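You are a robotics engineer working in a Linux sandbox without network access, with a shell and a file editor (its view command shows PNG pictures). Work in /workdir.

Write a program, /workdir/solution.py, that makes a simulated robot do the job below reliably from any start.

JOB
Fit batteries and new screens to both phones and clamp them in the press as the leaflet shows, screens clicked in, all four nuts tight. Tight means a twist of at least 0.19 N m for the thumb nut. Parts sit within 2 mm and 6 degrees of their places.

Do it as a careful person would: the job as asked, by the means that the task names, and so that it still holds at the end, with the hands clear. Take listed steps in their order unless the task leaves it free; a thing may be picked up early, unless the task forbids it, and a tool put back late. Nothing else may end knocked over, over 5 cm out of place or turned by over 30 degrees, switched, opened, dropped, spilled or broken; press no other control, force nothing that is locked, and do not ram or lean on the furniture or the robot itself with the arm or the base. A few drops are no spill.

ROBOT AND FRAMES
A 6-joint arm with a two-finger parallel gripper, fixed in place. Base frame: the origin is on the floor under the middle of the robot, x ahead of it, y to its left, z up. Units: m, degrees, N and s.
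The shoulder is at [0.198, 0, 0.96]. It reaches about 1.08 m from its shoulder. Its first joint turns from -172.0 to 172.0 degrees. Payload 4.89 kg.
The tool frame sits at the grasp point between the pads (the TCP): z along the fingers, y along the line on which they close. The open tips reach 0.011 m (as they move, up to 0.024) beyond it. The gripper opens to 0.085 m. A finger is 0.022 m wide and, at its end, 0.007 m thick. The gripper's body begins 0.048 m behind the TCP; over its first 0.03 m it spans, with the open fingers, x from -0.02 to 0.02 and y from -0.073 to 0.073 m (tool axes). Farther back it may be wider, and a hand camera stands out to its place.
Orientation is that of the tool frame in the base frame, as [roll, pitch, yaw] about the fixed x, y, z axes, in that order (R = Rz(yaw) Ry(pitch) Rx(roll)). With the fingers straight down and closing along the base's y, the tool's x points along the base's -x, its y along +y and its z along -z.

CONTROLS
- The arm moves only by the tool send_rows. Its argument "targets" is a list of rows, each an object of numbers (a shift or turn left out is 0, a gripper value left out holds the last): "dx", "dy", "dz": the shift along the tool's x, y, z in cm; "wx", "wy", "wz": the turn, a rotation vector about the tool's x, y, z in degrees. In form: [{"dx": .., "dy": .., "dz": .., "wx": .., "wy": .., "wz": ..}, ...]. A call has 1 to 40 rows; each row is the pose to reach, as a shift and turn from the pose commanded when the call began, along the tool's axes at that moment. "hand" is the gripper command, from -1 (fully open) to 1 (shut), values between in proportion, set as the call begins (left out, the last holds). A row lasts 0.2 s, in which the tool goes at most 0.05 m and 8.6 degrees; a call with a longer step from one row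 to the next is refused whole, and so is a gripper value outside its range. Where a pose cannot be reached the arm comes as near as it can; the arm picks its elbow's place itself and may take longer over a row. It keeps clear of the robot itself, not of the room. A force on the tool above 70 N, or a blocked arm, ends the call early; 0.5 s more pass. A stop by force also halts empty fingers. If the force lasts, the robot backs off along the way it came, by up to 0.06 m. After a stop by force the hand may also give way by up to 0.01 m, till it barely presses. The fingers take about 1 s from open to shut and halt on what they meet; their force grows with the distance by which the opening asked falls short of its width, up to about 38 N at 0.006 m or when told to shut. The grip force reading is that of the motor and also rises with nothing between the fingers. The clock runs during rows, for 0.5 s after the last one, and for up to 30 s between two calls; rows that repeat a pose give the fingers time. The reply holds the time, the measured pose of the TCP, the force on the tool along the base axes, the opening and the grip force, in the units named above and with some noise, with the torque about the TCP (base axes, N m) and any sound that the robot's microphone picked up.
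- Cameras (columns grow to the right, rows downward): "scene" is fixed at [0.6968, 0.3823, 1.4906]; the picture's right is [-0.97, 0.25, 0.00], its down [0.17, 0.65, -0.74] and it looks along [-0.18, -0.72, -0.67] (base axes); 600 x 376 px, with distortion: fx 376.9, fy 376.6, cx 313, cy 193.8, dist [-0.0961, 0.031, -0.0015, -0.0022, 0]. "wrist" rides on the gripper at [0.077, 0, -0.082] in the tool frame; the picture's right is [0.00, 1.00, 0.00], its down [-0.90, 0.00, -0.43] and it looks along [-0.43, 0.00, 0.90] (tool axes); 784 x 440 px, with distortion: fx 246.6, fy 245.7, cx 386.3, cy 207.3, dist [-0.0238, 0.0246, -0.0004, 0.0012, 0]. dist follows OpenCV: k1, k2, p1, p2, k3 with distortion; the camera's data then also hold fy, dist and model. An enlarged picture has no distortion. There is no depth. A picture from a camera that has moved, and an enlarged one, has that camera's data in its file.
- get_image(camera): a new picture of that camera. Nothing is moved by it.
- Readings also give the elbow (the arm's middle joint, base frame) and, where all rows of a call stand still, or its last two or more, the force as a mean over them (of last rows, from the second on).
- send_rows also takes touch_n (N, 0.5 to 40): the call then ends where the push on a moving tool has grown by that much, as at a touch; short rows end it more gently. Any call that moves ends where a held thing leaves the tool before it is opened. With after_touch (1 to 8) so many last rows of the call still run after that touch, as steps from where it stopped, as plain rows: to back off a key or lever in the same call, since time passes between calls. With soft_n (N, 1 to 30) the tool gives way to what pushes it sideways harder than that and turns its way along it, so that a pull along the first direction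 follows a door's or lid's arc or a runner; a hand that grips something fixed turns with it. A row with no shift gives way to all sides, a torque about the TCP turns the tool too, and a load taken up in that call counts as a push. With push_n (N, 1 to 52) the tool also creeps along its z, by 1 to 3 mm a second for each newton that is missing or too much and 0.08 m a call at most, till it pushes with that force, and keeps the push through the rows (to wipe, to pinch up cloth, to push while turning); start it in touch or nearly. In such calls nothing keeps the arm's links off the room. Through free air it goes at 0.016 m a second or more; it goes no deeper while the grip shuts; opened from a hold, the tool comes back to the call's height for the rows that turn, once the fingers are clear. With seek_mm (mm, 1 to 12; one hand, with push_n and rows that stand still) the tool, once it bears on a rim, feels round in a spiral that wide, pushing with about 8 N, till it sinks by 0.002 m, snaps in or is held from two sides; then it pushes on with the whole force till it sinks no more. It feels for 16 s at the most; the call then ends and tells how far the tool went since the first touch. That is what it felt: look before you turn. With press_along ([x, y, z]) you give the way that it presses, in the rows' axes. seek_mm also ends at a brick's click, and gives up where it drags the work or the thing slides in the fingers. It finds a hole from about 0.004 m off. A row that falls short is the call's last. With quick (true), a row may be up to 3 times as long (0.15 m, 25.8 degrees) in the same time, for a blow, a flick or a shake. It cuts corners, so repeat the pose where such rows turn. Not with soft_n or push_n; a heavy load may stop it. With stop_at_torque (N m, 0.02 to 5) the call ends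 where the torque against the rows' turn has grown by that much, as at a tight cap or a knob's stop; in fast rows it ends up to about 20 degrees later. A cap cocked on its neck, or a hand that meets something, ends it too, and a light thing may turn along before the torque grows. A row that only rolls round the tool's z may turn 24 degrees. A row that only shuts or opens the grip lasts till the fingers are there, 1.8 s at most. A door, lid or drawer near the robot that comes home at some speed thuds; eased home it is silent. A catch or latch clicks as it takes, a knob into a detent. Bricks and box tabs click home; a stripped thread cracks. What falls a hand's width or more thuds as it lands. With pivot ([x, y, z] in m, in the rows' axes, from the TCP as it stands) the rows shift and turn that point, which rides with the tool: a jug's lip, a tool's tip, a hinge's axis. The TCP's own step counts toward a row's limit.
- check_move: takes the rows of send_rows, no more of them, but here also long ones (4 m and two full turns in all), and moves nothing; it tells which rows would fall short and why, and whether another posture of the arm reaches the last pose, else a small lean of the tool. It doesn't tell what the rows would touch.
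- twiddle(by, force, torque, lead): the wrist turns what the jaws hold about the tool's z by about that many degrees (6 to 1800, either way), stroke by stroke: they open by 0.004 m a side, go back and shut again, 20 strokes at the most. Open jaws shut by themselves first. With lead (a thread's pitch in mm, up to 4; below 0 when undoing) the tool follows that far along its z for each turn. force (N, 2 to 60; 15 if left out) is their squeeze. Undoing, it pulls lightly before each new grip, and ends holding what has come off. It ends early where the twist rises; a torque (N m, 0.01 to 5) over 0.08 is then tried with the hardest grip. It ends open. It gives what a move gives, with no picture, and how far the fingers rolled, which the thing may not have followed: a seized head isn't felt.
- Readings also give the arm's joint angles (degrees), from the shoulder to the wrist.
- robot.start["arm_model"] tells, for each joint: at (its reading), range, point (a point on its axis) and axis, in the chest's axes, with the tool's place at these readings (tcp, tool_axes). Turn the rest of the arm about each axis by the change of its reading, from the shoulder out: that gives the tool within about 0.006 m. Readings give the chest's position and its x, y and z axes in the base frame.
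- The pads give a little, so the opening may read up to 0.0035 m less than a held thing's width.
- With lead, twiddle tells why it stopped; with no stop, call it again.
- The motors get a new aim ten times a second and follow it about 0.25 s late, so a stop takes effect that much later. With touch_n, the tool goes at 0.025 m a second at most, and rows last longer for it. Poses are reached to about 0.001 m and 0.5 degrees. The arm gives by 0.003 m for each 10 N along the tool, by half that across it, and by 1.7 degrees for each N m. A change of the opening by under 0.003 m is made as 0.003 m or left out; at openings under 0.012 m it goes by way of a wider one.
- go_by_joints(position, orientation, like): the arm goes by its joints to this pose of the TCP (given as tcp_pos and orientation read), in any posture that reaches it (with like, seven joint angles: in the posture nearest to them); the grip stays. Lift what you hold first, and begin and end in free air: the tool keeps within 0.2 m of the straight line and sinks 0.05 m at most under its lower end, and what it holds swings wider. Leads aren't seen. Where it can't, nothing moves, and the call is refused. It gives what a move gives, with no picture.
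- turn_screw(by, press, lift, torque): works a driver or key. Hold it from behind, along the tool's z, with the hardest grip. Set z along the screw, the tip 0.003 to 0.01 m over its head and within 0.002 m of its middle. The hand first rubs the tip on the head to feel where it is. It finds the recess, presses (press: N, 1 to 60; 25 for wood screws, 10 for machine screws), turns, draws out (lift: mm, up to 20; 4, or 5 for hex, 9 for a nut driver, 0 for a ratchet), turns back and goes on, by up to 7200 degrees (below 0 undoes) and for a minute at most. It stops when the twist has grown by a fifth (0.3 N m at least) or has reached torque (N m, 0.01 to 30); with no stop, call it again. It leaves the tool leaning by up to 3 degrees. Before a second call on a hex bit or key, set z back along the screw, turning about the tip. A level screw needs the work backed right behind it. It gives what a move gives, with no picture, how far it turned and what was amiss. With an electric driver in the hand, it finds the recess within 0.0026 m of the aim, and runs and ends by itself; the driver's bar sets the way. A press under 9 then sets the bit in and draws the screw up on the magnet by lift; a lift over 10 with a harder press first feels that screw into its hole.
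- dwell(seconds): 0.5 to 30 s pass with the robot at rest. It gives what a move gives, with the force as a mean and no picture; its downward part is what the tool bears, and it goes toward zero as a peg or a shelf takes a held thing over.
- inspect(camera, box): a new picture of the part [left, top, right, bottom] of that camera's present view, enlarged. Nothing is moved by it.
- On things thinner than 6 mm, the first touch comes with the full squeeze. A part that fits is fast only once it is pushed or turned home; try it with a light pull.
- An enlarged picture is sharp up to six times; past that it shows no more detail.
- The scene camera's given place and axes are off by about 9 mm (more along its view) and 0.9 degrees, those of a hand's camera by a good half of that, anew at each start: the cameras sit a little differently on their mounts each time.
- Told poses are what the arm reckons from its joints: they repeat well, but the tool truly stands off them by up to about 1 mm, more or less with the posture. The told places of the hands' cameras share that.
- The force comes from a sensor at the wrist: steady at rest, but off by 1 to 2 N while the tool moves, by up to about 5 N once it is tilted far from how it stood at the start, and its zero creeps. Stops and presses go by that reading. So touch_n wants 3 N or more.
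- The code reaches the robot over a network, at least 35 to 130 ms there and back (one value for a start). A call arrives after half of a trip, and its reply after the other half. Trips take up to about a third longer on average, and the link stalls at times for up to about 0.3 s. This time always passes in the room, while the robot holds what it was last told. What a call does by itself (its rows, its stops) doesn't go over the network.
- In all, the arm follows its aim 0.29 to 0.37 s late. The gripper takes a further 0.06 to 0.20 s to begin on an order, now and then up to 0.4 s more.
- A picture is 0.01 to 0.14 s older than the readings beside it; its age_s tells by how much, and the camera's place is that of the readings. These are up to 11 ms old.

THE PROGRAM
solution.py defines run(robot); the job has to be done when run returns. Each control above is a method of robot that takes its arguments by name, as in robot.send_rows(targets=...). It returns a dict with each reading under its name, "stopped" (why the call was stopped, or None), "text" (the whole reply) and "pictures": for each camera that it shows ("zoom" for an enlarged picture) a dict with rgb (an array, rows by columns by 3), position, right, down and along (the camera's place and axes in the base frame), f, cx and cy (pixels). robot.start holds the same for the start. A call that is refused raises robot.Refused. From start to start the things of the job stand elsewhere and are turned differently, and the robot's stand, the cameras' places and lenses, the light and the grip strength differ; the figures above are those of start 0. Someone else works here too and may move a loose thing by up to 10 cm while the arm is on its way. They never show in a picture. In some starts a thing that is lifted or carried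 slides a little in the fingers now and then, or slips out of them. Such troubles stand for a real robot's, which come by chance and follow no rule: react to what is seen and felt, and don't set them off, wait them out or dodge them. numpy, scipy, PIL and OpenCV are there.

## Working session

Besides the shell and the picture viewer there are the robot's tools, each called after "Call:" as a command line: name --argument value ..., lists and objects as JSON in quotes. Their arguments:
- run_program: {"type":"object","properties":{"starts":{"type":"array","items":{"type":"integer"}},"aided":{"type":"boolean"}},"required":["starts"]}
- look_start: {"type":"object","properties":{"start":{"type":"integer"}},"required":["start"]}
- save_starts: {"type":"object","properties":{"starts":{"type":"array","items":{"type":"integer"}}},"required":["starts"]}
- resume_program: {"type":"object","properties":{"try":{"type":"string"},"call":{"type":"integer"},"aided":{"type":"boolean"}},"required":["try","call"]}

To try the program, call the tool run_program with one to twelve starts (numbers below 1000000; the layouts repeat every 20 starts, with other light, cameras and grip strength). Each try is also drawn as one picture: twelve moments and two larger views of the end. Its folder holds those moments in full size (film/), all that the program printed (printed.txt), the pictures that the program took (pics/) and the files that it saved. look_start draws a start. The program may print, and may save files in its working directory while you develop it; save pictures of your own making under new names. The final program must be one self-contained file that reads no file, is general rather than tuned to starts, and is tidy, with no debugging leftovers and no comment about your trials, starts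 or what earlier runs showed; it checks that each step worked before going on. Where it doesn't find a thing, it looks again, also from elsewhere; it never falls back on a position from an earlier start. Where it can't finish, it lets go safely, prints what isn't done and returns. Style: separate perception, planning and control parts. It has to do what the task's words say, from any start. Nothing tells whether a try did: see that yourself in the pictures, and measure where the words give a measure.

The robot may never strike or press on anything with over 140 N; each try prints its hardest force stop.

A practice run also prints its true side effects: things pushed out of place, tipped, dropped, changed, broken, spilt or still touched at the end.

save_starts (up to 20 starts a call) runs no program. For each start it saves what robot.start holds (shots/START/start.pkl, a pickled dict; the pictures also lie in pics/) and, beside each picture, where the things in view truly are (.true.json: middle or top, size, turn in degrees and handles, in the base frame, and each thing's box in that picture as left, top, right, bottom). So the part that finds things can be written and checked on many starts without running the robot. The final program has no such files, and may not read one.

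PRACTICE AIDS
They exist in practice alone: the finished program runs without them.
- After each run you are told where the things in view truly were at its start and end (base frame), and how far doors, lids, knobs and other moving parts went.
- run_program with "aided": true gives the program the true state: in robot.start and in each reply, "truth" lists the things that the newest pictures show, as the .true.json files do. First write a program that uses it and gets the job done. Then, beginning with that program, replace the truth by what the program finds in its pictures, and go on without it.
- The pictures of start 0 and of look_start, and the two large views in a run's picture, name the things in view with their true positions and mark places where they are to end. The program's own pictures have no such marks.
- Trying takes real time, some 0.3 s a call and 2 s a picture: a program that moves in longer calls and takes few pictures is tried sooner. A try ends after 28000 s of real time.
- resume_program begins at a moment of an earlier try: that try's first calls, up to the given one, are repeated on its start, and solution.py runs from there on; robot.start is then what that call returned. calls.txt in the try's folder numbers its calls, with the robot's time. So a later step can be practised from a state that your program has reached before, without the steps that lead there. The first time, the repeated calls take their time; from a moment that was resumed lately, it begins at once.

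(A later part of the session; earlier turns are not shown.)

```bash
cd /workdir && cat build.sh && wc -l src/*.py tmp/*.py && cat src/a_geometry.py src/b_models.py
```

```text
#!/bin/bash
# build.sh [tail files...] : joins the parts into solution.py
cd /workdir; cat src/[a-z]_*.py "$@" > solution.py; cat src/[a-z]_*.py > tmp/sol.py
    89 src/a_geometry.py
   191 src/b_models.py
   306 src/c_perception.py
   127 src/d_planning.py
   102 src/e_control.py
   266 src/f_job.py
    14 tmp/an.py
    73 tmp/ba.py
    18 tmp/bad.py
    16 tmp/col.py
    24 tmp/collect.py
    31 tmp/data.py
    22 tmp/dims.py
    33 tmp/feat.py
    59 tmp/hooks.py
    16 tmp/leaf.py
    16 tmp/leaf2.py
    52 tmp/lib0.py
    36 tmp/lib1.py
    86 tmp/lib2.py
    10 tmp/main1.py
    31 tmp/meas.py
    12 tmp/pc.py
    10 tmp/probe.py
  1081 tmp/sol.py
    18 tmp/t1.py
    23 tmp/t2.py
    11 tmp/t3.py
    19 tmp/tab.py
  2792 total
"""Fit batteries and new screens to two phones and clamp them in the screen press.

Lengths are in millimetres and angles in degrees, except in the calls to the robot.
The frame of a part has its origin in the middle of the underside, x across, y towards the
phone's top end and z up. The frame of the press lies in the middle of its upper face, with
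the gold bay at -x.
"""
from dataclasses import dataclass
from itertools import product
from typing import Callable

import cv2
import numpy as np
from scipy.ndimage import gaussian_filter1d
from scipy.optimize import least_squares
from scipy.spatial.transform import Rotation


class Trouble(Exception):
    """A step could not be done."""


# ======================================================================================
# Geometry
# ======================================================================================

def turn(axis, angle):
    return Rotation.from_euler(axis, angle, degrees=True).as_matrix()


def wrap(angle):
    return (angle + 180.0) % 360.0 - 180.0


def length(vector):
    return float(np.linalg.norm(vector))


class Pose:
    """A rigid placement. `pose @ other` chains two poses, `pose @ points` maps points."""

    def __init__(self, p=(0.0, 0.0, 0.0), R=np.eye(3)):
        self.p, self.R = np.array(p, float), np.array(R, float)

    @staticmethod
    def level(p, yaw=0.0):
        return Pose(p, turn("z", yaw))

    @staticmethod
    def from_twist(twist):
        """From a shift and a rotation vector."""
        return Pose(twist[:3], cv2.Rodrigues(np.radians(np.array(twist[3:6], float)))[0])

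    def twist(self):
        return np.r_[self.p, Rotation.from_matrix(self.R).as_rotvec(degrees=True)]

    def __matmul__(self, other):
        if isinstance(other, Pose):
            return Pose(self.p + self.R @ other.p, self.R @ other.R)
        return np.asarray(other, float) @ self.R.T + self.p

    def inverse(self):
        return Pose(-self.R.T @ self.p, self.R.T)

    def raised(self, height):
        return Pose(self.p + (0.0, 0.0, height), self.R)

    def at_height(self, z):
        return self.raised(z - self.p[2])

    @property
    def yaw(self):
        return float(np.degrees(np.arctan2(self.R[1, 0], self.R[0, 0])))

    @property
    def tilt(self):
        """The angle between the z axis and the vertical line."""
        return float(np.degrees(np.arccos(min(1.0, abs(self.R[2, 2])))))


def pointing_down(heading, lean=0.0):
    """The tool's orientation with the camera's side towards `heading`."""
    return turn("z", heading) @ np.diag([1.0, -1.0, -1.0]) @ turn("y", lean)


def box_corners(xs, ys, zs):
    return np.array([(x, y, z) for x in xs for y in ys for z in zs], float)


# ======================================================================================
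# What the gripper, the press and the parts are like
# ======================================================================================

BENCH_HEIGHT = 750.0    # a first guess only: the height of the press is measured
FULL_GAP = 85.3


def tip_reach(gap):
    """How far the fingertips stand out beyond the TCP."""
    return float(np.interp(gap, [0, 17.1, 25.2, 34.5, 42.3, 51.3, 59.2, 68.4, FULL_GAP],
                           [24.1, 24.2, 23.8, 23.0, 22.1, 20.6, 19.0, 16.8, 11.0]))


def finger_hulls(gap):
    """Convex bodies in the tool's frame that enclose the fingers and their links."""
    inner, tip = gap / 2, tip_reach(gap)
    pad = box_corners((-12, 12), (inner - 0.5, inner + 9), (tip - 39, tip + 1))
    back = np.r_[box_corners((-9, 9), (inner + 5, inner + 11), [tip - 10]),
                 box_corners((-15, 15), (inner + 2, inner + 26), [tip - 42])]
    links = np.r_[box_corners((-21, 21), (inner + 1, inner + 32), [tip - 36]), box_corners((-21, 21), (4, 75), [-75])]
    palm = box_corners((-40, 40), (-40, 40), (-75, -62))
    return [hull * (1, side, 1) for hull in (pad, back, links) for side in (-1, 1)] + [palm]


def hand_spheres(gap):
    """Rows of x, y, z and radius in the tool's frame that enclose the hand, its camera and the wrist."""
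    inner, tip = gap / 2, tip_reach(gap)
    finger = [(x, inner + y, tip - z, 0) for x in (-11, 0, 11) for y in (0, 7) for z in (0, 10, 20)]
    finger += [(0, inner + 5, tip - 27, 12), (0, inner + 14, tip - 46, 18), (0, gap / 4 + 31, -62, 21)]
    body = [(0, 0, -100, 45), (0, 0, -145, 48), (0, 0, -195, 50), (0, 0, -241, 62), (77, 0, -92, 30)]
    return np.r_[finger, np.multiply(finger, (1, -1, 1, 1)), body]


@dataclass(frozen=True)
class Edges:
    """Points along the edges of a shape."""
    points: np.ndarray
    normals: np.ndarray     # level, and pointing off the face that the edge bounds
    walls: np.ndarray       # the height of the wall that drops from each point
    tints: np.ndarray       # the colour that fades across the edge; zero where any change counts

    def __add__(self, other):
        return Edges(*(np.concatenate(pair) for pair in zip(vars(self).values(), vars(other).values())))


ANY, LIGHT, DARK = (0, 0, 0), (0.33, 0.33, 0.33), (-0.33, -0.33, -0.33)
YELLOW, BLUE, RED = (0.5, 0.2, -0.7), (-0.7, 0, 0.7), (0.7, -0.7, 0)


def edges_of(points, normals, tint, wall):
    return Edges(np.array(points, float), np.array(normals, float), np.full(len(points), wall),
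                 np.tile(np.array(tint, float), (len(points), 1)))


def outline(width, extent, radius, centre, tint, wall=0.0):
    """The edge of a rectangle with rounded corners, with as many points on each side."""
    points, normals = [], []
    for quarter in range(4):
        out, side = (width / 2, extent / 2) if quarter % 2 == 0 else (extent / 2, width / 2)
        straight = [(out, y, 0) for y in np.linspace(radius - side, side - radius, 41)[1::2]]
        arc = [turn("z", angle)[:, 0] for angle in (22.5, 45, 67.5) if radius > 2]
        corner = [(out - radius, side - radius, 0) + radius * normal for normal in arc]
        points += [turn("z", 90 * quarter) @ point + centre for point in straight + corner]
        normals += [turn("z", 90 * quarter) @ normal for normal in [(1, 0, 0)] * len(straight) + arc]
    return edges_of(points, normals, tint, wall)


def ring(diameter, centre, count=24):
    return np.array([turn("z", 360 * k / count)[:, 0] for k in range(count)]) * diameter / 2 + centre


def disc(diameter, height, tint, wall):
    return edges_of(ring(diameter, (0, 0, height), 42), ring(2, 0, 42), tint, wall)


def hole(diameter, centre, tint, wall=0.0):
    return edges_of(ring(diameter, centre), -ring(2, 0), tint, wall)


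def slab(size, radius, tint):
    return outline(size[0], size[1], radius, (0, 0, size[2]), tint, wall=size[2])


def patch(xs, ys, z, count=5):
    """Points spread over a rectangle."""
    return box_corners(np.linspace(*xs, count), np.linspace(*ys, count), [z])


BAY_OFFSET, STUD_OFFSET, STUD_HEIGHT = 52.0, 78.0, 33.5
PRESS_SIZE, THREAD_PITCH = (215.0, 199.0), 1.0
RIB_LEVEL, BOARD_LEVEL, MAT_LEVEL = -1.0, -9.0, -14.0       # what parts rest on, from the press's upper face
BENCH_END, BENCH_BACK, NEIGHBOUR = 630.0, 440.0, (-570.0, 50.0)     # walls, and the corner of the next workplace
LEAFLET_WIDTH, LEAFLET_HEIGHT, LEAFLET_SLOPE = 420.0, 297.0, 60.0
LEAFLET = outline(LEAFLET_WIDTH, LEAFLET_HEIGHT, 0, (0, LEAFLET_HEIGHT / 2, 0), LIGHT)
LABELS = outline(44, 100, 4, (-BAY_OFFSET, 0, 0), YELLOW) + outline(44, 100, 4, (BAY_OFFSET, 0, 0), BLUE)


# Each of these tests takes a function that gives the colours at points in the part's frame.

def balance(colours, first, second):
    """How far one channel outweighs another, from -1 to 1."""
    return float(np.median((colours[:, first] - colours[:, second]) / (colours[:, first] + colours[:, second] + 10)))


def brightness(colours):
    return float(np.median(colours.mean(axis=1))) + 5


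def is_grey(colours):
    return max(abs(balance(colours, 0, 2)), abs(balance(colours, 0, 1))) < 0.17


def body_test(warm):
    def test(colours_at):
        floor = colours_at(patch((-22, 22), (-40, 25), 1))
        rim = balance(colours_at(outline(56.4, 122.4, 7.2, (0, 0, 7), ANY).points), 0, 2) - balance(floor, 0, 2)
        board = colours_at(np.r_[patch((-20, 20), (34.5, 37), 4), patch((8, 20), (36, 43), 4)])
        return (rim if warm else -rim) > 0.06 and balance(board, 1, 0) - balance(floor, 1, 0) > 0.04
    return test


def screen_test(white):
    def test(colours_at):
        display = np.percentile(colours_at(patch((-20, 20), (-45, 40), 2, 7)).mean(axis=1), 25) + 5
        bezel = brightness(colours_at(patch((-20, 20), (50, 52), 2)))
        slot = brightness(colours_at(patch((-5, 5), (54.8, 55.2), 2)))
        sides = brightness(colours_at(outline(54.5, 114, 0, (0, 0, 2), ANY).points))
        if white:
            return min(bezel, sides) > 2.2 * display and slot < 1.15 * bezel
        return display < 70 and sides < 2.2 * display and slot > 1.35 * bezel
    return test


def battery_test(colours_at):
    ends = [(colours_at(patch((-11, 11), (25.5 * end, 28.5 * end), 4, 12)),
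             colours_at(patch((-13, 13), (31.5 * end, 33 * end), 4))) for end in (-1, 1)]
    return all(letters.mean() + 5 > 1.06 * brightness(blank) and is_grey(blank) for letters, blank in ends)


def pad_test(colours_at):
    return balance(colours_at(patch((-22, 22), (-52, 52), 5)), 0, 1) > 0.3


def plate_test(colours_at):
    face = colours_at(patch((-22, 22), (-60, 60), 8))
    return is_grey(face) and brightness(face) > 80


def washer_test(colours_at):
    face = colours_at(ring(12.5, (0, 0, 2)))
    roughness = np.median(abs(np.diff(face.mean(axis=1), append=face[0].mean())))
    return is_grey(face) and roughness < 0.05 * brightness(face)


def nut_test(colours_at):
    face = colours_at(ring(17, (0, 0, 15)))
    return balance(face, 0, 2) > 0.08 and balance(face, 1, 2) > 0.08 and -0.05 < balance(face, 0, 1) < 0.25


@dataclass(frozen=True, eq=False)
class Part:
    name: str
    size: tuple             # width between the fingers, length and height
    edges: Edges
    test: Callable          # tells the part, and which way round it lies, by its colours
    symmetry: int           # the turn after which it is the same again; 0 for a round part
    tips: float             # the height of the fingertips over its underside in a grasp
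    squeeze: float = 4.0    # by how much the opening asked falls short of its width

    def corners(self, margin=0.0):
        x, y = self.size[0] / 2 + margin, self.size[1] / 2 + margin
        return box_corners((-x, x), (-y, y), (0, self.size[2]))


BODY_SIZE, SCREEN_SIZE, BATTERY_SIZE = (58, 124, 7), (58, 124, 2), (34, 72, 4)
PAD_SIZE, PLATE_SIZE = (54, 118, 5), (56, 180, 8)
GOLD_BODY = Part("gold phone body", BODY_SIZE, slab(BODY_SIZE, 8, YELLOW), body_test(True), 360, 1.5)
BLUE_BODY = Part("blue phone body", BODY_SIZE, slab(BODY_SIZE, 8, BLUE), body_test(False), 360, 1.5)
BATTERY = Part("battery", BATTERY_SIZE, slab(BATTERY_SIZE, 1, ANY), battery_test, 180, 0.7)
WHITE_SCREEN = Part("white screen", SCREEN_SIZE, slab(SCREEN_SIZE, 8, ANY) + outline(51, 101.6, 0, (0, -2.5, 2), DARK),
                    screen_test(True), 360, -0.6)
BLACK_SCREEN = Part("black screen", SCREEN_SIZE, slab(SCREEN_SIZE, 8, ANY), screen_test(False), 360, -0.6)
PAD = Part("pad", PAD_SIZE, slab(PAD_SIZE, 6, RED), pad_test, 180, 0.7)
PLATE = Part("plate", PLATE_SIZE, slab(PLATE_SIZE, 6.5, ANY) + hole(7, (0, STUD_OFFSET, 8), ANY)
             + hole(7, (0, -STUD_OFFSET, 8), ANY), plate_test, 180, 0.5, squeeze=8.0)
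WASHER = Part("washer", (18, 18, 2), disc(18, 2, ANY, 2) + hole(6.8, (0, 0, 2), ANY, 2), washer_test, 0, -0.6)
NUT = Part("nut", (25.6, 25.6, 15), disc(25.6, 15, ANY, 11) + hole(6.6, (0, 0, 15), LIGHT), nut_test, 0, 6.0)
PARTS = (GOLD_BODY, BLUE_BODY, BATTERY, WHITE_SCREEN, BLACK_SCREEN, PAD, PLATE, WASHER, NUT)
```

```bash
cd /workdir && cat src/c_perception.py
```

```text
# ======================================================================================
# Perception
# ======================================================================================

def picture_pose(picture):
    axes = np.stack([picture["right"], picture["down"], picture["along"]], axis=1)
    u, _, vt = np.linalg.svd(axes)
    return Pose(1000 * np.array(picture["position"]), u @ vt)


def sample(image, pixels):
    """The image's values at an array of (column, row) places with at least two dimensions."""
    return cv2.remap(image, pixels.astype(np.float32), None, cv2.INTER_LINEAR, borderMode=cv2.BORDER_REPLICATE)


class View:
    """An undistorted picture and the camera that took it.

    `error` is what the told camera data lack: a twist of the mount, a shift of the picture's
    centre and a change of the focal length, the last two in hundredths of the focal length.
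    """

    def __init__(self, picture, error=np.zeros(9), tool=None, gap=FULL_GAP):
        self.picture, self.tool = picture, tool
        self.rgb = picture["rgb"].astype(np.float32)
        self.told = picture_pose(picture)
        self.correct(error)
        self.clear = np.zeros(self.rgb.shape[:2], np.uint8)
        self.clear[2:-2, 2:-2] = 1
        if tool is not None:
            for hull in finger_hulls(gap):
                cv2.fillConvexPoly(self.clear, cv2.convexHull(self.project(tool @ hull).round().astype(np.int32)), 0)

    def correct(self, error):
        f = self.picture["f"]
        self.pose = self.told @ Pose.from_twist(error)
        self.centre = np.array([self.picture["cx"], self.picture["cy"]]) - 0.5 + f * error[6:8] / 100
        self.f = f * (1 + error[8] / 100)

    def project(self, points):
        seen = (points - self.pose.p) @ self.pose.R
        return self.centre + self.f * seen[..., :2] / np.maximum(seen[..., 2:], 1.0)

    def on_level(self, pixels, z):
        """Where the rays through these pixels meet the level z."""
        rays = np.c_[(pixels - self.centre) / self.f, np.ones(len(pixels))] @ self.pose.R.T
        return self.pose.p + rays * ((z - self.pose.p[2]) / np.minimum(rays[:, 2:], -0.05))

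    def scale_at(self, point):
        """Pixels for each millimetre."""
        return self.f / max(1.0, (point - self.pose.p) @ self.pose.R[:, 2])

    def shows(self, pixels):
        places = pixels.astype(np.float32).reshape(-1, pixels.shape[-2], 2)
        return cv2.remap(self.clear, places, None, cv2.INTER_NEAREST).reshape(pixels.shape[:-1]) > 0

    def colours(self, points):
        """The colours at those of the points that are in sight."""
        pixels = self.project(points)
        return sample(self.rgb, pixels[None])[0][self.shows(pixels)]


class Matches:
    """The edges of a picture that lie within `reach` millimetres of a shape's edges."""
    STEP, BLUR, FAINTEST = 0.33, 1.0, 1.2

    def __init__(self, view, edges, pose, reach):
        top, normals = pose @ edges.points, edges.normals @ pose.R.T
        pixels = view.project(top)
        along = view.project(top + 0.1 * np.cross(pose.R[:, 2], normals)) - pixels
        along /= np.linalg.norm(along, axis=1, keepdims=True) + 1e-9
        across = along[:, ::-1] * (1, -1)
        across *= np.sign(np.sum((view.project(top + 0.1 * normals) - pixels) * across, axis=1, keepdims=True))
        feet = edges.points - np.outer(edges.walls, (0, 0, 1))
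        wall = np.maximum(0, np.sum((view.project(pose @ feet) - pixels) * across, axis=1))
        self.scale = view.scale_at(pose.p)
        reach = max(1.5, reach * self.scale)

        offsets = np.arange(-reach - 2, min(wall.max(), 60) + reach + 2, self.STEP)
        lines = pixels[:, None] + across[:, None] * offsets[:, None]
        profiles = [sample(view.rgb, lines + k * along[:, None]) for k in (-2, -1, 0, 1, 2)]
        slope = gaussian_filter1d(np.mean(profiles, axis=0), self.BLUR / self.STEP, axis=1, order=1) / self.STEP
        skew = gaussian_filter1d(np.tensordot([-0.2, -0.1, 0, 0.1, 0.2], profiles, 1), self.BLUR / self.STEP, axis=1)
        strength = np.where(edges.tints.any(axis=1, keepdims=True),
                            -np.einsum("nsc,nc->ns", slope, edges.tints), np.sqrt(np.mean(slope ** 2, axis=2)))
        miss = np.minimum(abs(offsets), abs(offsets - wall[:, None]))
        peak = (strength >= np.roll(strength, 1, axis=1)) & (strength > np.roll(strength, -1, axis=1))
        peak &= (strength > self.FAINTEST) & (miss <= reach) & view.shows(lines)
        peak &= np.linalg.norm(skew, axis=2) < 0.5 * np.linalg.norm(slope, axis=2)
        merit = peak * np.sqrt(abs(strength)) * np.exp(-(miss / reach) ** 2)
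        rows, best = np.arange(len(top)), merit.argmax(axis=1).clip(1, len(offsets) - 2)
        before, at, after = (strength[rows, best + k] for k in (-1, 0, 1))
        offset = offsets[best] + self.STEP * (before - after) / (2 * np.minimum(before - 2 * at + after, -1e-6))

        self.in_sight = view.shows(pixels + 2 * across) & view.shows(pixels - 2 * across)
        self.found = found = self.in_sight & (merit[rows, best] > 0)
        on_foot = abs(offset - wall) < abs(offset)
        self.view, self.across = view, across[found]
        self.points = np.where(on_foot[:, None], feet, edges.points)[found]
        self.pixels = (pixels + across * offset[:, None])[found]
        self.weights = np.sqrt(at[found] / (at[found] + 5.0))

    def misses(self, pose):
        """By how many pixels the shape at this pose misses each edge."""
        return np.sum((self.view.project(pose @ self.points) - self.pixels) * self.across, axis=1)

    def agreement(self, pose):
        """The share of the shape's edges in sight that the picture confirms."""
        confirmed = np.sum(abs(self.misses(pose)) < max(0.8, 0.35 * self.scale))
        return confirmed / max(self.in_sight.sum(), 0.5 * len(self.in_sight))


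def fit(view, edges, guess, doubt, reaches=(4.0, 2.0, 1.0, 0.5)):
    """The pose that lays the edges on the picture best, and how well the picture agrees.

    `doubt` is the spread of the guess: three shifts and three turns in the shape's own axes.
    """
    doubt, twist = np.array(doubt, float), np.zeros(6)
    for reach in reaches:
        matches = Matches(view, edges, guess @ Pose.from_twist(twist), reach)
        weights = matches.weights / max(0.4, 0.25 * reach * matches.scale)

        def residuals(x):
            return np.r_[softened(matches.misses(guess @ Pose.from_twist(x)) * weights), x / doubt]

        twist = least_squares(residuals, twist, method="lm", xtol=1e-4, ftol=1e-4).x
    pose = guess @ Pose.from_twist(twist)
    return pose, matches.agreement(pose)


def softened(misses):
    """Residuals whose squares grow only linearly for outliers."""
    return misses / np.sqrt(np.hypot(1, misses))


class EdgeMap:
    """A picture laid flat on the level z round a point, as edge strengths in eight directions."""
    DIRECTIONS = 8

    def __init__(self, view, centre, radius, cell):
        self.cell, count = cell, int(radius / cell)
        self.corner = np.array(centre, float) - (count * cell, count * cell, 0)
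        rows, columns = np.mgrid[:2 * count + 1, :2 * count + 1]
        pixels = view.project(self.corner + cell * np.dstack([columns, rows, 0 * rows]))
        flat = sample(cv2.GaussianBlur(view.rgb, (0, 0), max(0.5, 0.5 * cell * view.scale_at(centre))), pixels)
        self.clear = view.shows(pixels)
        dx, dy = (cv2.Sobel(np.sqrt(flat + 10), cv2.CV_32F, *order) / 8 for order in ((1, 0), (0, 1)))
        xx, yy, xy = np.mean(dx * dx, axis=2), np.mean(dy * dy, axis=2), np.mean(dx * dy, axis=2)
        size, double_angle = np.hypot(xx - yy, 2 * xy) ** 0.5, np.arctan2(2 * xy, xx - yy)
        strength = size ** 2 / (size ** 2 + 0.2 ** 2) * (cv2.erode(self.clear.astype(np.uint8), None) > 0)
        self.layers = []
        for direction in range(self.DIRECTIONS):
            layer = strength * np.maximum(0, np.cos(double_angle - 2 * np.pi * direction / self.DIRECTIONS)) ** 2
            self.layers.append((255 * (0.5 * layer + 0.5 * cv2.dilate(layer, None))).astype(np.uint8))

    def candidates(self, edges, yaws, count):
        """The level poses (at the map's height) where the edges find most support, best first."""
        pick = np.linspace(0, len(edges.points) - 1, min(72, len(edges.points))).astype(int)
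        points, normals = edges.points[pick] / self.cell, edges.normals[pick]
        pad = int(np.linalg.norm(points[:, :2], axis=1).max()) + 2
        layers, size = [np.pad(layer, pad).astype(np.uint16) for layer in self.layers], len(self.clear)
        best, best_yaw = np.zeros((size, size), np.uint16), np.zeros((size, size))
        for yaw in yaws:
            shifts = (points @ turn("z", yaw).T).round().astype(int) + pad
            angles = np.degrees(np.arctan2(normals[:, 1], normals[:, 0])) + yaw
            total = np.zeros_like(best)
            for (x, y, _), direction in zip(shifts, np.round(angles / 180 * self.DIRECTIONS).astype(int)):
                total += layers[direction % self.DIRECTIONS][y:y + size, x:x + size]
            best_yaw[total > best] = yaw
            best = np.maximum(best, total)
        rows, columns = np.nonzero((best == cv2.dilate(best, np.ones((7, 7)))) & self.clear & (best > 50 * len(pick)))
        order = np.argsort(-best[rows, columns].astype(int))[:count]
        return [Pose.level(self.corner + self.cell * np.array([x, y, 0]), best_yaw[y, x])
                for y, x in zip(rows[order], columns[order])]


class Camera:
    """The wrist camera."""

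    def __init__(self, robot, arm):
        self.robot, self.arm = robot, arm
        self.full = robot.start["pictures"]["wrist"]
        self.told_mount = arm.pose.inverse() @ picture_pose(self.full)
        self.error = np.zeros(9)

    @property
    def mount(self):
        return self.told_mount @ Pose.from_twist(self.error)

    def stand_to_see(self, target, heading, lean, distance):
        """The tool pose that shows a point in the middle of what the fingers leave free; at lean 0, from above."""
        tool = Pose(R=pointing_down(heading, lean + 13))
        camera = tool @ self.mount
        return Pose(target - camera @ (turn("x", 12.5) @ (0, 0, distance)), tool.R)

    def shoot(self, points=None):
        """Take a picture, enlarged so that it just holds the points."""
        size = np.array(self.full["rgb"].shape[1::-1], float)
        low, high = np.zeros(2), size
        if points is not None:
            seen = (self.arm.pose @ self.mount).inverse() @ points
            pixels = (self.full["cx"], self.full["cy"]) + self.full["f"] * seen[:, :2] / np.maximum(seen[:, 2:], 1.0)
            low, high = pixels.min(axis=0).clip(0, size), pixels.max(axis=0).clip(0, size)
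            half = size / 2 * np.clip(((high - low) / size).max(), 1 / 6, 1)
            middle = ((low + high) / 2).clip(half, size - half)
            low, high = np.maximum(middle - half, 0), np.minimum(middle + half, size)
        picture = self.robot.inspect(camera="wrist", box=[*map(float, low), *map(float, high)])["pictures"]["zoom"]
        return View(picture, self.error, picture_pose(picture) @ self.told_mount.inverse(), self.arm.gap)

    def calibrate(self, views, sightings):
        """Find the camera's error from several views of the press; return the press's pose."""
        matches = [Matches(view, LABELS, pose, 1.0) for view, pose in zip(views, sightings)]
        guess = Pose.level(sightings[0].p, sightings[0].yaw)
        doubt = np.array([10, 10, 10, 2, 2, 2, 0.5, 0.5, 0.5])

        def residuals(x):
            for view in views:
                view.correct(x[:9])
            misses = np.concatenate([match.misses(guess @ Pose.level(x[9:12], x[12])) for match in matches]) / 0.5
            return np.r_[softened(misses), x[:9] / doubt]

        x = least_squares(residuals, np.r_[self.error, np.zeros(4)], method="lm").x
        self.error = x[:9]
        return guess @ Pose.level(x[9:12], x[12]), float(np.median(abs(residuals(x)))) * 0.5


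def find_mat(robot):
    """The middle of the green work mat, from the scene camera; None if it shows none."""
    height, width = robot.start["pictures"]["scene"]["rgb"].shape[:2]
    view = View(robot.inspect(camera="scene", box=[0, 0, width, height])["pictures"]["zoom"])
    red, green, blue = cv2.split(view.rgb)
    rows, columns = np.nonzero((green > 1.2 * red) & (green > 1.1 * blue) & (green > 40))
    if len(rows) < 200:
        return None
    return np.median(view.on_level(np.c_[columns, rows], BENCH_HEIGHT), axis=0)


def find_press(view, near, radius):
    """The press, known by the gold and the blue label in its bays; None if the view doesn't show it."""
    for guess in EdgeMap(view, near, radius, 2.5).candidates(LABELS, range(0, 180, 4), 12):
        for half_turn in (0, 180):
            pose, agreement = fit(view, LABELS, guess @ Pose.level((0, 0, 0), half_turn),
                                  (20, 20, 20, 2, 2, 10), reaches=(6, 3, 1.5, 0.7))
            if agreement > 0.7:
                return pose
    return None


def find_leaflet(view, press):
    """The level pose of the middle of the leaflet's foot; None if the view doesn't show it."""
    xs = np.linspace(-LEAFLET_WIDTH / 2, LEAFLET_WIDTH / 2, 40)
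    foot = edges_of([(x, 0, 0) for x in xs] + [(x, 2, 0) for x in xs[[0, -1] * 5]],
                    [(0, -1, 0)] * 40 + [(-1, 0, 0), (1, 0, 0)] * 5, ANY, 0.0)
    guesses = EdgeMap(view, press @ (0, 220, MAT_LEVEL), 350, 2.0).candidates(foot, press.yaw + np.arange(-45, 45, 1.5), 12)
    fits = [fit(view, LEAFLET, guess @ Pose(R=turn("x", LEAFLET_SLOPE)), (20, 20, 20, 3, 3, 5), (20, 10, 5, 2, 1))
            for guess in guesses]
    pose, agreement = max(fits, key=lambda result: result[1], default=(None, 0))
    return Pose.level(pose.p, pose.yaw) if agreement > 0.6 else None


@dataclass(eq=False)
class Sighting:
    part: Part
    pose: Pose
    agreement: float


def recognise(view, part, guess, doubt, least=0.72):
    """The part near a guessed pose, or None if the picture doesn't bear it out."""
    doubt = (*doubt[:5], doubt[5] if part.symmetry else 0.01)
    pose, agreement = fit(view, part.edges, guess, doubt)

    def colours_at(points):
        colours = view.colours(pose @ points)
        return colours if len(colours) else np.full((1, 3), np.nan)

    return Sighting(part, pose, agreement) if agreement > least and part.test(colours_at) else None


def search(view, parts, centre, radius, level, yaw, least, doubt=(5, 5, 4, 2, 2, 5)):
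    """The parts that lie about level round a point. Of poses that are alike, the one nearest `yaw` is told."""
    found, maps = [], {}
    for part in parts:
        top = level + part.size[2]
        if top not in maps:
            maps[top] = EdgeMap(view, (*centre[:2], top), radius, 1.25)
        yaws = yaw + np.arange(-90, 90, 3) if part.symmetry else [yaw]
        for candidate in maps[top].candidates(part.edges, yaws, 8 if part.symmetry else 16):
            for half_turn in (0, 180) if part.symmetry == 360 else (0,):
                seen = recognise(view, part, candidate @ Pose.level((0, 0, -part.size[2]), half_turn), doubt, least)
                if seen:
                    found.append(seen)
                    break
    return distinct(found)


def distinct(sightings):
    """Of several sightings of the same thing, keep the best."""
    kept = []
    for seen in sorted(sightings, key=lambda seen: -seen.agreement):
        if all(other.part is not seen.part or length((other.pose.p - seen.pose.p)[:2]) > 0.7 * seen.part.size[0]
               for other in kept):
            kept.append(seen)
    return kept
```

```bash
cd /workdir && cat src/d_planning.py src/e_control.py
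```

```text
# ======================================================================================
# Planning
# ======================================================================================

class Reach:
    """Tells from the lengths of the arm's links which tool poses it can take with its elbow still bent."""
    MARGIN = 14.0

    def __init__(self, start):
        model = start["arm_model"]
        points, axes = 1000 * np.array(model["point"]), np.array(model["axis"])
        self.hub = 1000 * np.array(start["chest position"]) + points[0]
        self.sideways = (points[5] - points[0]) @ axes[1]
        self.stretch = sum(length(np.cross(points[b] - points[a], axes[1])) for a, b in ((1, 3), (3, 4)))
        self.wrist = abs((points[6] - points[5]) @ axes[5])
        self.hand = abs((1000 * np.array(model["tcp"]) - points[5]) @ axes[6])

    def allows(self, pose):
        wrist = pose.p - self.hand * pose.R[:, 2] - self.hub
        bearing = np.arctan2(wrist[1], wrist[0]) - np.arcsin(self.sideways / max(length(wrist[:2]), 200.0))
        normal = np.array([-np.sin(bearing), np.cos(bearing), 0])
        outwards = np.cross(pose.R[:, 2], normal)
        forearm_end = wrist - self.wrist * outwards / length(outwards)
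        return length(np.cross(forearm_end, normal)) < self.stretch - self.MARGIN


class Solid:
    """A convex obstacle: a box in the frame `pose`, which one more plane may cut."""

    def __init__(self, pose, xs, ys, zs, cut=None):
        self.frame = pose.inverse()
        self.normals = np.r_[np.eye(3), -np.eye(3), [cut] if cut else np.zeros((0, 3))]
        self.limits = np.array([xs[1], ys[1], zs[1], -xs[0], -ys[0], -zs[0]] + [0] * bool(cut))

    def distances(self, points):
        return ((self.frame @ points) @ self.normals.T - self.limits).max(axis=1)


def solid_of(part, pose):
    (x, y, z) = part.corners()[-1]
    return Solid(pose, (-x, x), (-y, y), (0, z))


@dataclass
class Grasp:
    tool: Pose
    opening: float


class Planner:
    """Chooses where the tool goes: within reach, and clear of the press, the leaflet and the surroundings."""
    FAR = 2000.0

    def __init__(self, reach, camera, press):
        self.reach, self.camera, self.press = reach, camera, press
        self.heading = press.yaw + 270
        self.leaflet = None
        x, y, far = PRESS_SIZE[0] / 2, PRESS_SIZE[1] / 2, self.FAR
        self.low = [Solid(press, (-x, x), (-y, y), (-far, 0))]
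        self.low += [Solid(press @ Pose((bay, end, 0)), (-3, 3), (-3, 3), (0, STUD_HEIGHT))
                     for bay in (-BAY_OFFSET, BAY_OFFSET) for end in (-STUD_OFFSET, STUD_OFFSET)]
        self.tall = [Solid(press, (BENCH_END, far), (-far, far), (-far, far)),
                     Solid(press, (-far, far), (BENCH_BACK, far), (-far, far)),
                     Solid(press, (-far, NEIGHBOUR[0]), (NEIGHBOUR[1], far), (-far, 250))]

    def add_leaflet(self, pose):
        slope = np.radians(LEAFLET_SLOPE)
        self.leaflet = pose
        self.tall.append(Solid(pose, (-LEAFLET_WIDTH / 2 - 3, LEAFLET_WIDTH / 2 + 3), (-3, 300),
                               (-20, LEAFLET_HEIGHT * np.sin(slope) + 5), cut=(0, -np.sin(slope), np.cos(slope))))

    @staticmethod
    def clearance(tool, gap, solids):
        spheres = hand_spheres(gap)
        return min((solid.distances(tool @ spheres[:, :3]) - spheres[:, 3]).min() for solid in solids)

    def viewpoint(self, target, distance, swing=0.0, lean=0.0):
        """A tool pose from which the camera sees the target: from straight above, or else as nearly as can be."""
        changes = [(more_swing, more_lean) for more_swing in range(-90, 91, 15) for more_lean in range(-45, 31, 5)]
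        for more_swing, more_lean in sorted(changes, key=lambda change: abs(change[0]) + 5 * abs(change[1])):
            if abs(swing + more_swing) > 90:
                continue
            tool = self.camera.stand_to_see(target, self.heading + swing + more_swing, lean + more_lean, distance)
            sight = np.linspace(target, (tool @ self.camera.mount).p, 12)[1:]
            if (self.reach.allows(tool) and self.clearance(tool, FULL_GAP, self.tall + self.low) > 15
                    and min(solid.distances(sight).min() for solid in self.tall) > 5):
                return tool
        return None

    def grasps(self, part, pose, obstacles):
        """The ways to take a part that lies at this pose, best first."""
        width, ranked = part.size[0], []
        swings = range(-90, 91, 15) if part.symmetry == 0 else [0]
        shifts = [0] if part.symmetry == 0 else np.linspace(-0.2, 0.2, 5) * part.size[1]
        for swing, shift, lean, spare in product(swings, shifts, range(-30, 31, 5), (12, 6)):
            R = pointing_down(270 + swing, lean)
            tips = np.array([0, shift, part.tips + (0 if part is NUT else 11 * abs(np.sin(np.radians(lean))))])
            tool = pose @ Pose(tips - R[:, 2] * tip_reach(width), R)
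            cost = 0.02 * abs(swing) + 0.3 * abs(lean) + 0.1 * abs(shift) + 0.3 * (12 - spare)
            ranked.append((cost, tool, width + spare))
        rated = []
        for cost, tool, opening in ranked:
            if not (self.reach.allows(tool) and self.reach.allows(tool.raised(90))):
                continue
            near = min(self.clearance(tool, gap, self.low + obstacles) for gap in (opening, width))
            far = self.clearance(tool, opening, self.tall)
            if far > 2:
                rated.append((cost + 3 * max(0, 2.5 - near) + 0.7 * max(0, 15 - far), Grasp(tool, opening)))
        return [grasp for _, grasp in sorted(rated, key=lambda entry: entry[0])]

    def route(self, start, goal, height):
        """Poses that lead from start to goal, no lower than `height` and round the front of the leaflet."""
        def way_out(pose):
            poses = [pose.at_height(max(pose.p[2], height))]
            if self.leaflet is not None:
                depth = (self.leaflet.inverse() @ pose.p)[1] + 70 - 0.55 * (poses[0].p[2] - height)
                if depth > 0:
                    poses.append(Pose(poses[0].p - depth * self.leaflet.R[:, 1], pose.R))
            return poses

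        way = (start.inverse() @ goal).twist()
        if length((goal.p - start.p)[:2]) < 6 and length(way[3:]) < 6:
            return [goal]
        poses = [start] + way_out(start) + way_out(goal)[::-1] + [goal]
        return [b for a, b in zip(poses, poses[1:]) if length((a.inverse() @ b).twist()) > 0.5]


# ======================================================================================
# Control
# ======================================================================================

class Arm:
    """Moves the tool to poses in the base frame.

    Rows count from the commanded pose, which the readings show only to about a millimetre, so
    that pose is reckoned from the rows sent and corrected by the readings in a Kalman filter.
    """
    SCATTER = np.array([0.32] * 3 + [0.15] * 3) ** 2
    MAX_ROWS = 40

    def __init__(self, robot):
        self.robot = robot
        self.take_reading(robot.start)

    def take_reading(self, reply):
        """Start the reckoning afresh from a reply."""
        self.reply = reply
        self.aim, self.doubt = self.pose, np.diag(2 * self.SCATTER)

    @property
    def pose(self):
        return Pose(1000 * np.array(self.reply["tcp_pos"]), turn("xyz", self.reply["orientation"]))

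    @property
    def gap(self):
        return 1000 * self.reply["finger_gap"]

    @property
    def force(self):
        return np.array(self.reply.get("mean force", self.reply["wrist_force"]), float)

    @property
    def holds(self):
        return self.reply["grip_force"] > 4 and self.gap > 5

    def heard(self, sound):
        return sound in str(self.reply.get("heard", ""))

    def send(self, poses, gap=None, **options):
        """Run one row for each pose; tell whether the call was stopped."""
        steps = [(self.aim.inverse() @ pose).twist().round(1) for pose in poses]
        rows = [dict(zip(("dx", "dy", "dz", "wx", "wy", "wz"), map(float, [*step[:3] / 10, *step[3:]])))
                for step in steps]
        if gap is not None:
            options["hand"] = float(np.clip(1 - 2 * gap / FULL_GAP, -1, 1))
        reply = self.robot.send_rows(targets=rows, **options)
        stop = reply["stopped"] or ("out of reach" if "short by" in reply["text"] else None)
        if stop and "touch_n" in options and "as much as was asked" in stop:
            self.reply = reply
            way = self.aim.R @ steps[-1][:3] / length(steps[-1][:3])
            self.aim = Pose(self.aim.p + way * (way @ (self.pose.p - self.aim.p)), self.aim.R)
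            self.doubt[:3, :3] += np.outer(way, way) * self.SCATTER[0]
        elif stop or "push_n" in options:
            self.take_reading(reply)
        else:
            self.reply = reply
            self.reckon(steps[-1])
        return bool(stop)

    def reckon(self, step):
        shift = self.aim.R @ step[:3]
        self.aim = self.aim @ Pose.from_twist(step)
        spread = np.eye(6)
        spread[:3, 3:] = np.radians(np.cross(np.eye(3), shift)).T
        self.doubt = spread @ self.doubt @ spread.T + np.diag(0.01 * self.SCATTER)
        moved = np.array([length(shift[:2]) > 3] * 2 + [abs(shift[2]) > 3] + [length(step[3:]) > 1.5] * 3)
        if moved.any():
            error = Pose(self.pose.p - self.aim.p, self.pose.R @ self.aim.R.T).twist()
            seen = np.eye(6)[moved]
            gain = self.doubt @ seen.T @ np.linalg.inv(seen @ self.doubt @ seen.T + np.diag(self.SCATTER[moved]))
            fix = Pose.from_twist(gain @ error[moved])
            self.aim = Pose(self.aim.p + fix.p, fix.R @ self.aim.R)
            self.doubt -= gain @ seen @ self.doubt

    def move(self, goal, step=40.0, **options):
        """Go straight to a pose, `step` millimetres a row; tell whether the way was cut short."""
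        while True:
            way = (self.aim.inverse() @ goal).twist()
            count = max(1, int(np.ceil(max(length(way[:3]) / step, length(way[3:]) / 8.0))))
            poses = [self.aim @ Pose.from_twist(way * row / count) for row in range(1, min(count + 1, self.MAX_ROWS))]
            if self.send(poses + poses[-1:], **options):
                return True
            if count < self.MAX_ROWS:
                return False

    def grip(self, gap):
        self.send([self.aim] * 3, gap=gap)

    def lower(self, goal, force=6.0):
        """Creep to a pose; tell whether something was touched on the way."""
        return self.move(goal, step=1.0, touch_n=force)

    def twiddle(self, angle, squeeze, torque):
        """Screw on what is between the jaws; return how far the fingers rolled and whether the torque was reached."""
        reply = self.robot.twiddle(by=float(angle), force=squeeze, torque=torque, lead=THREAD_PITCH)
        self.take_reading(reply)
        return reply
```

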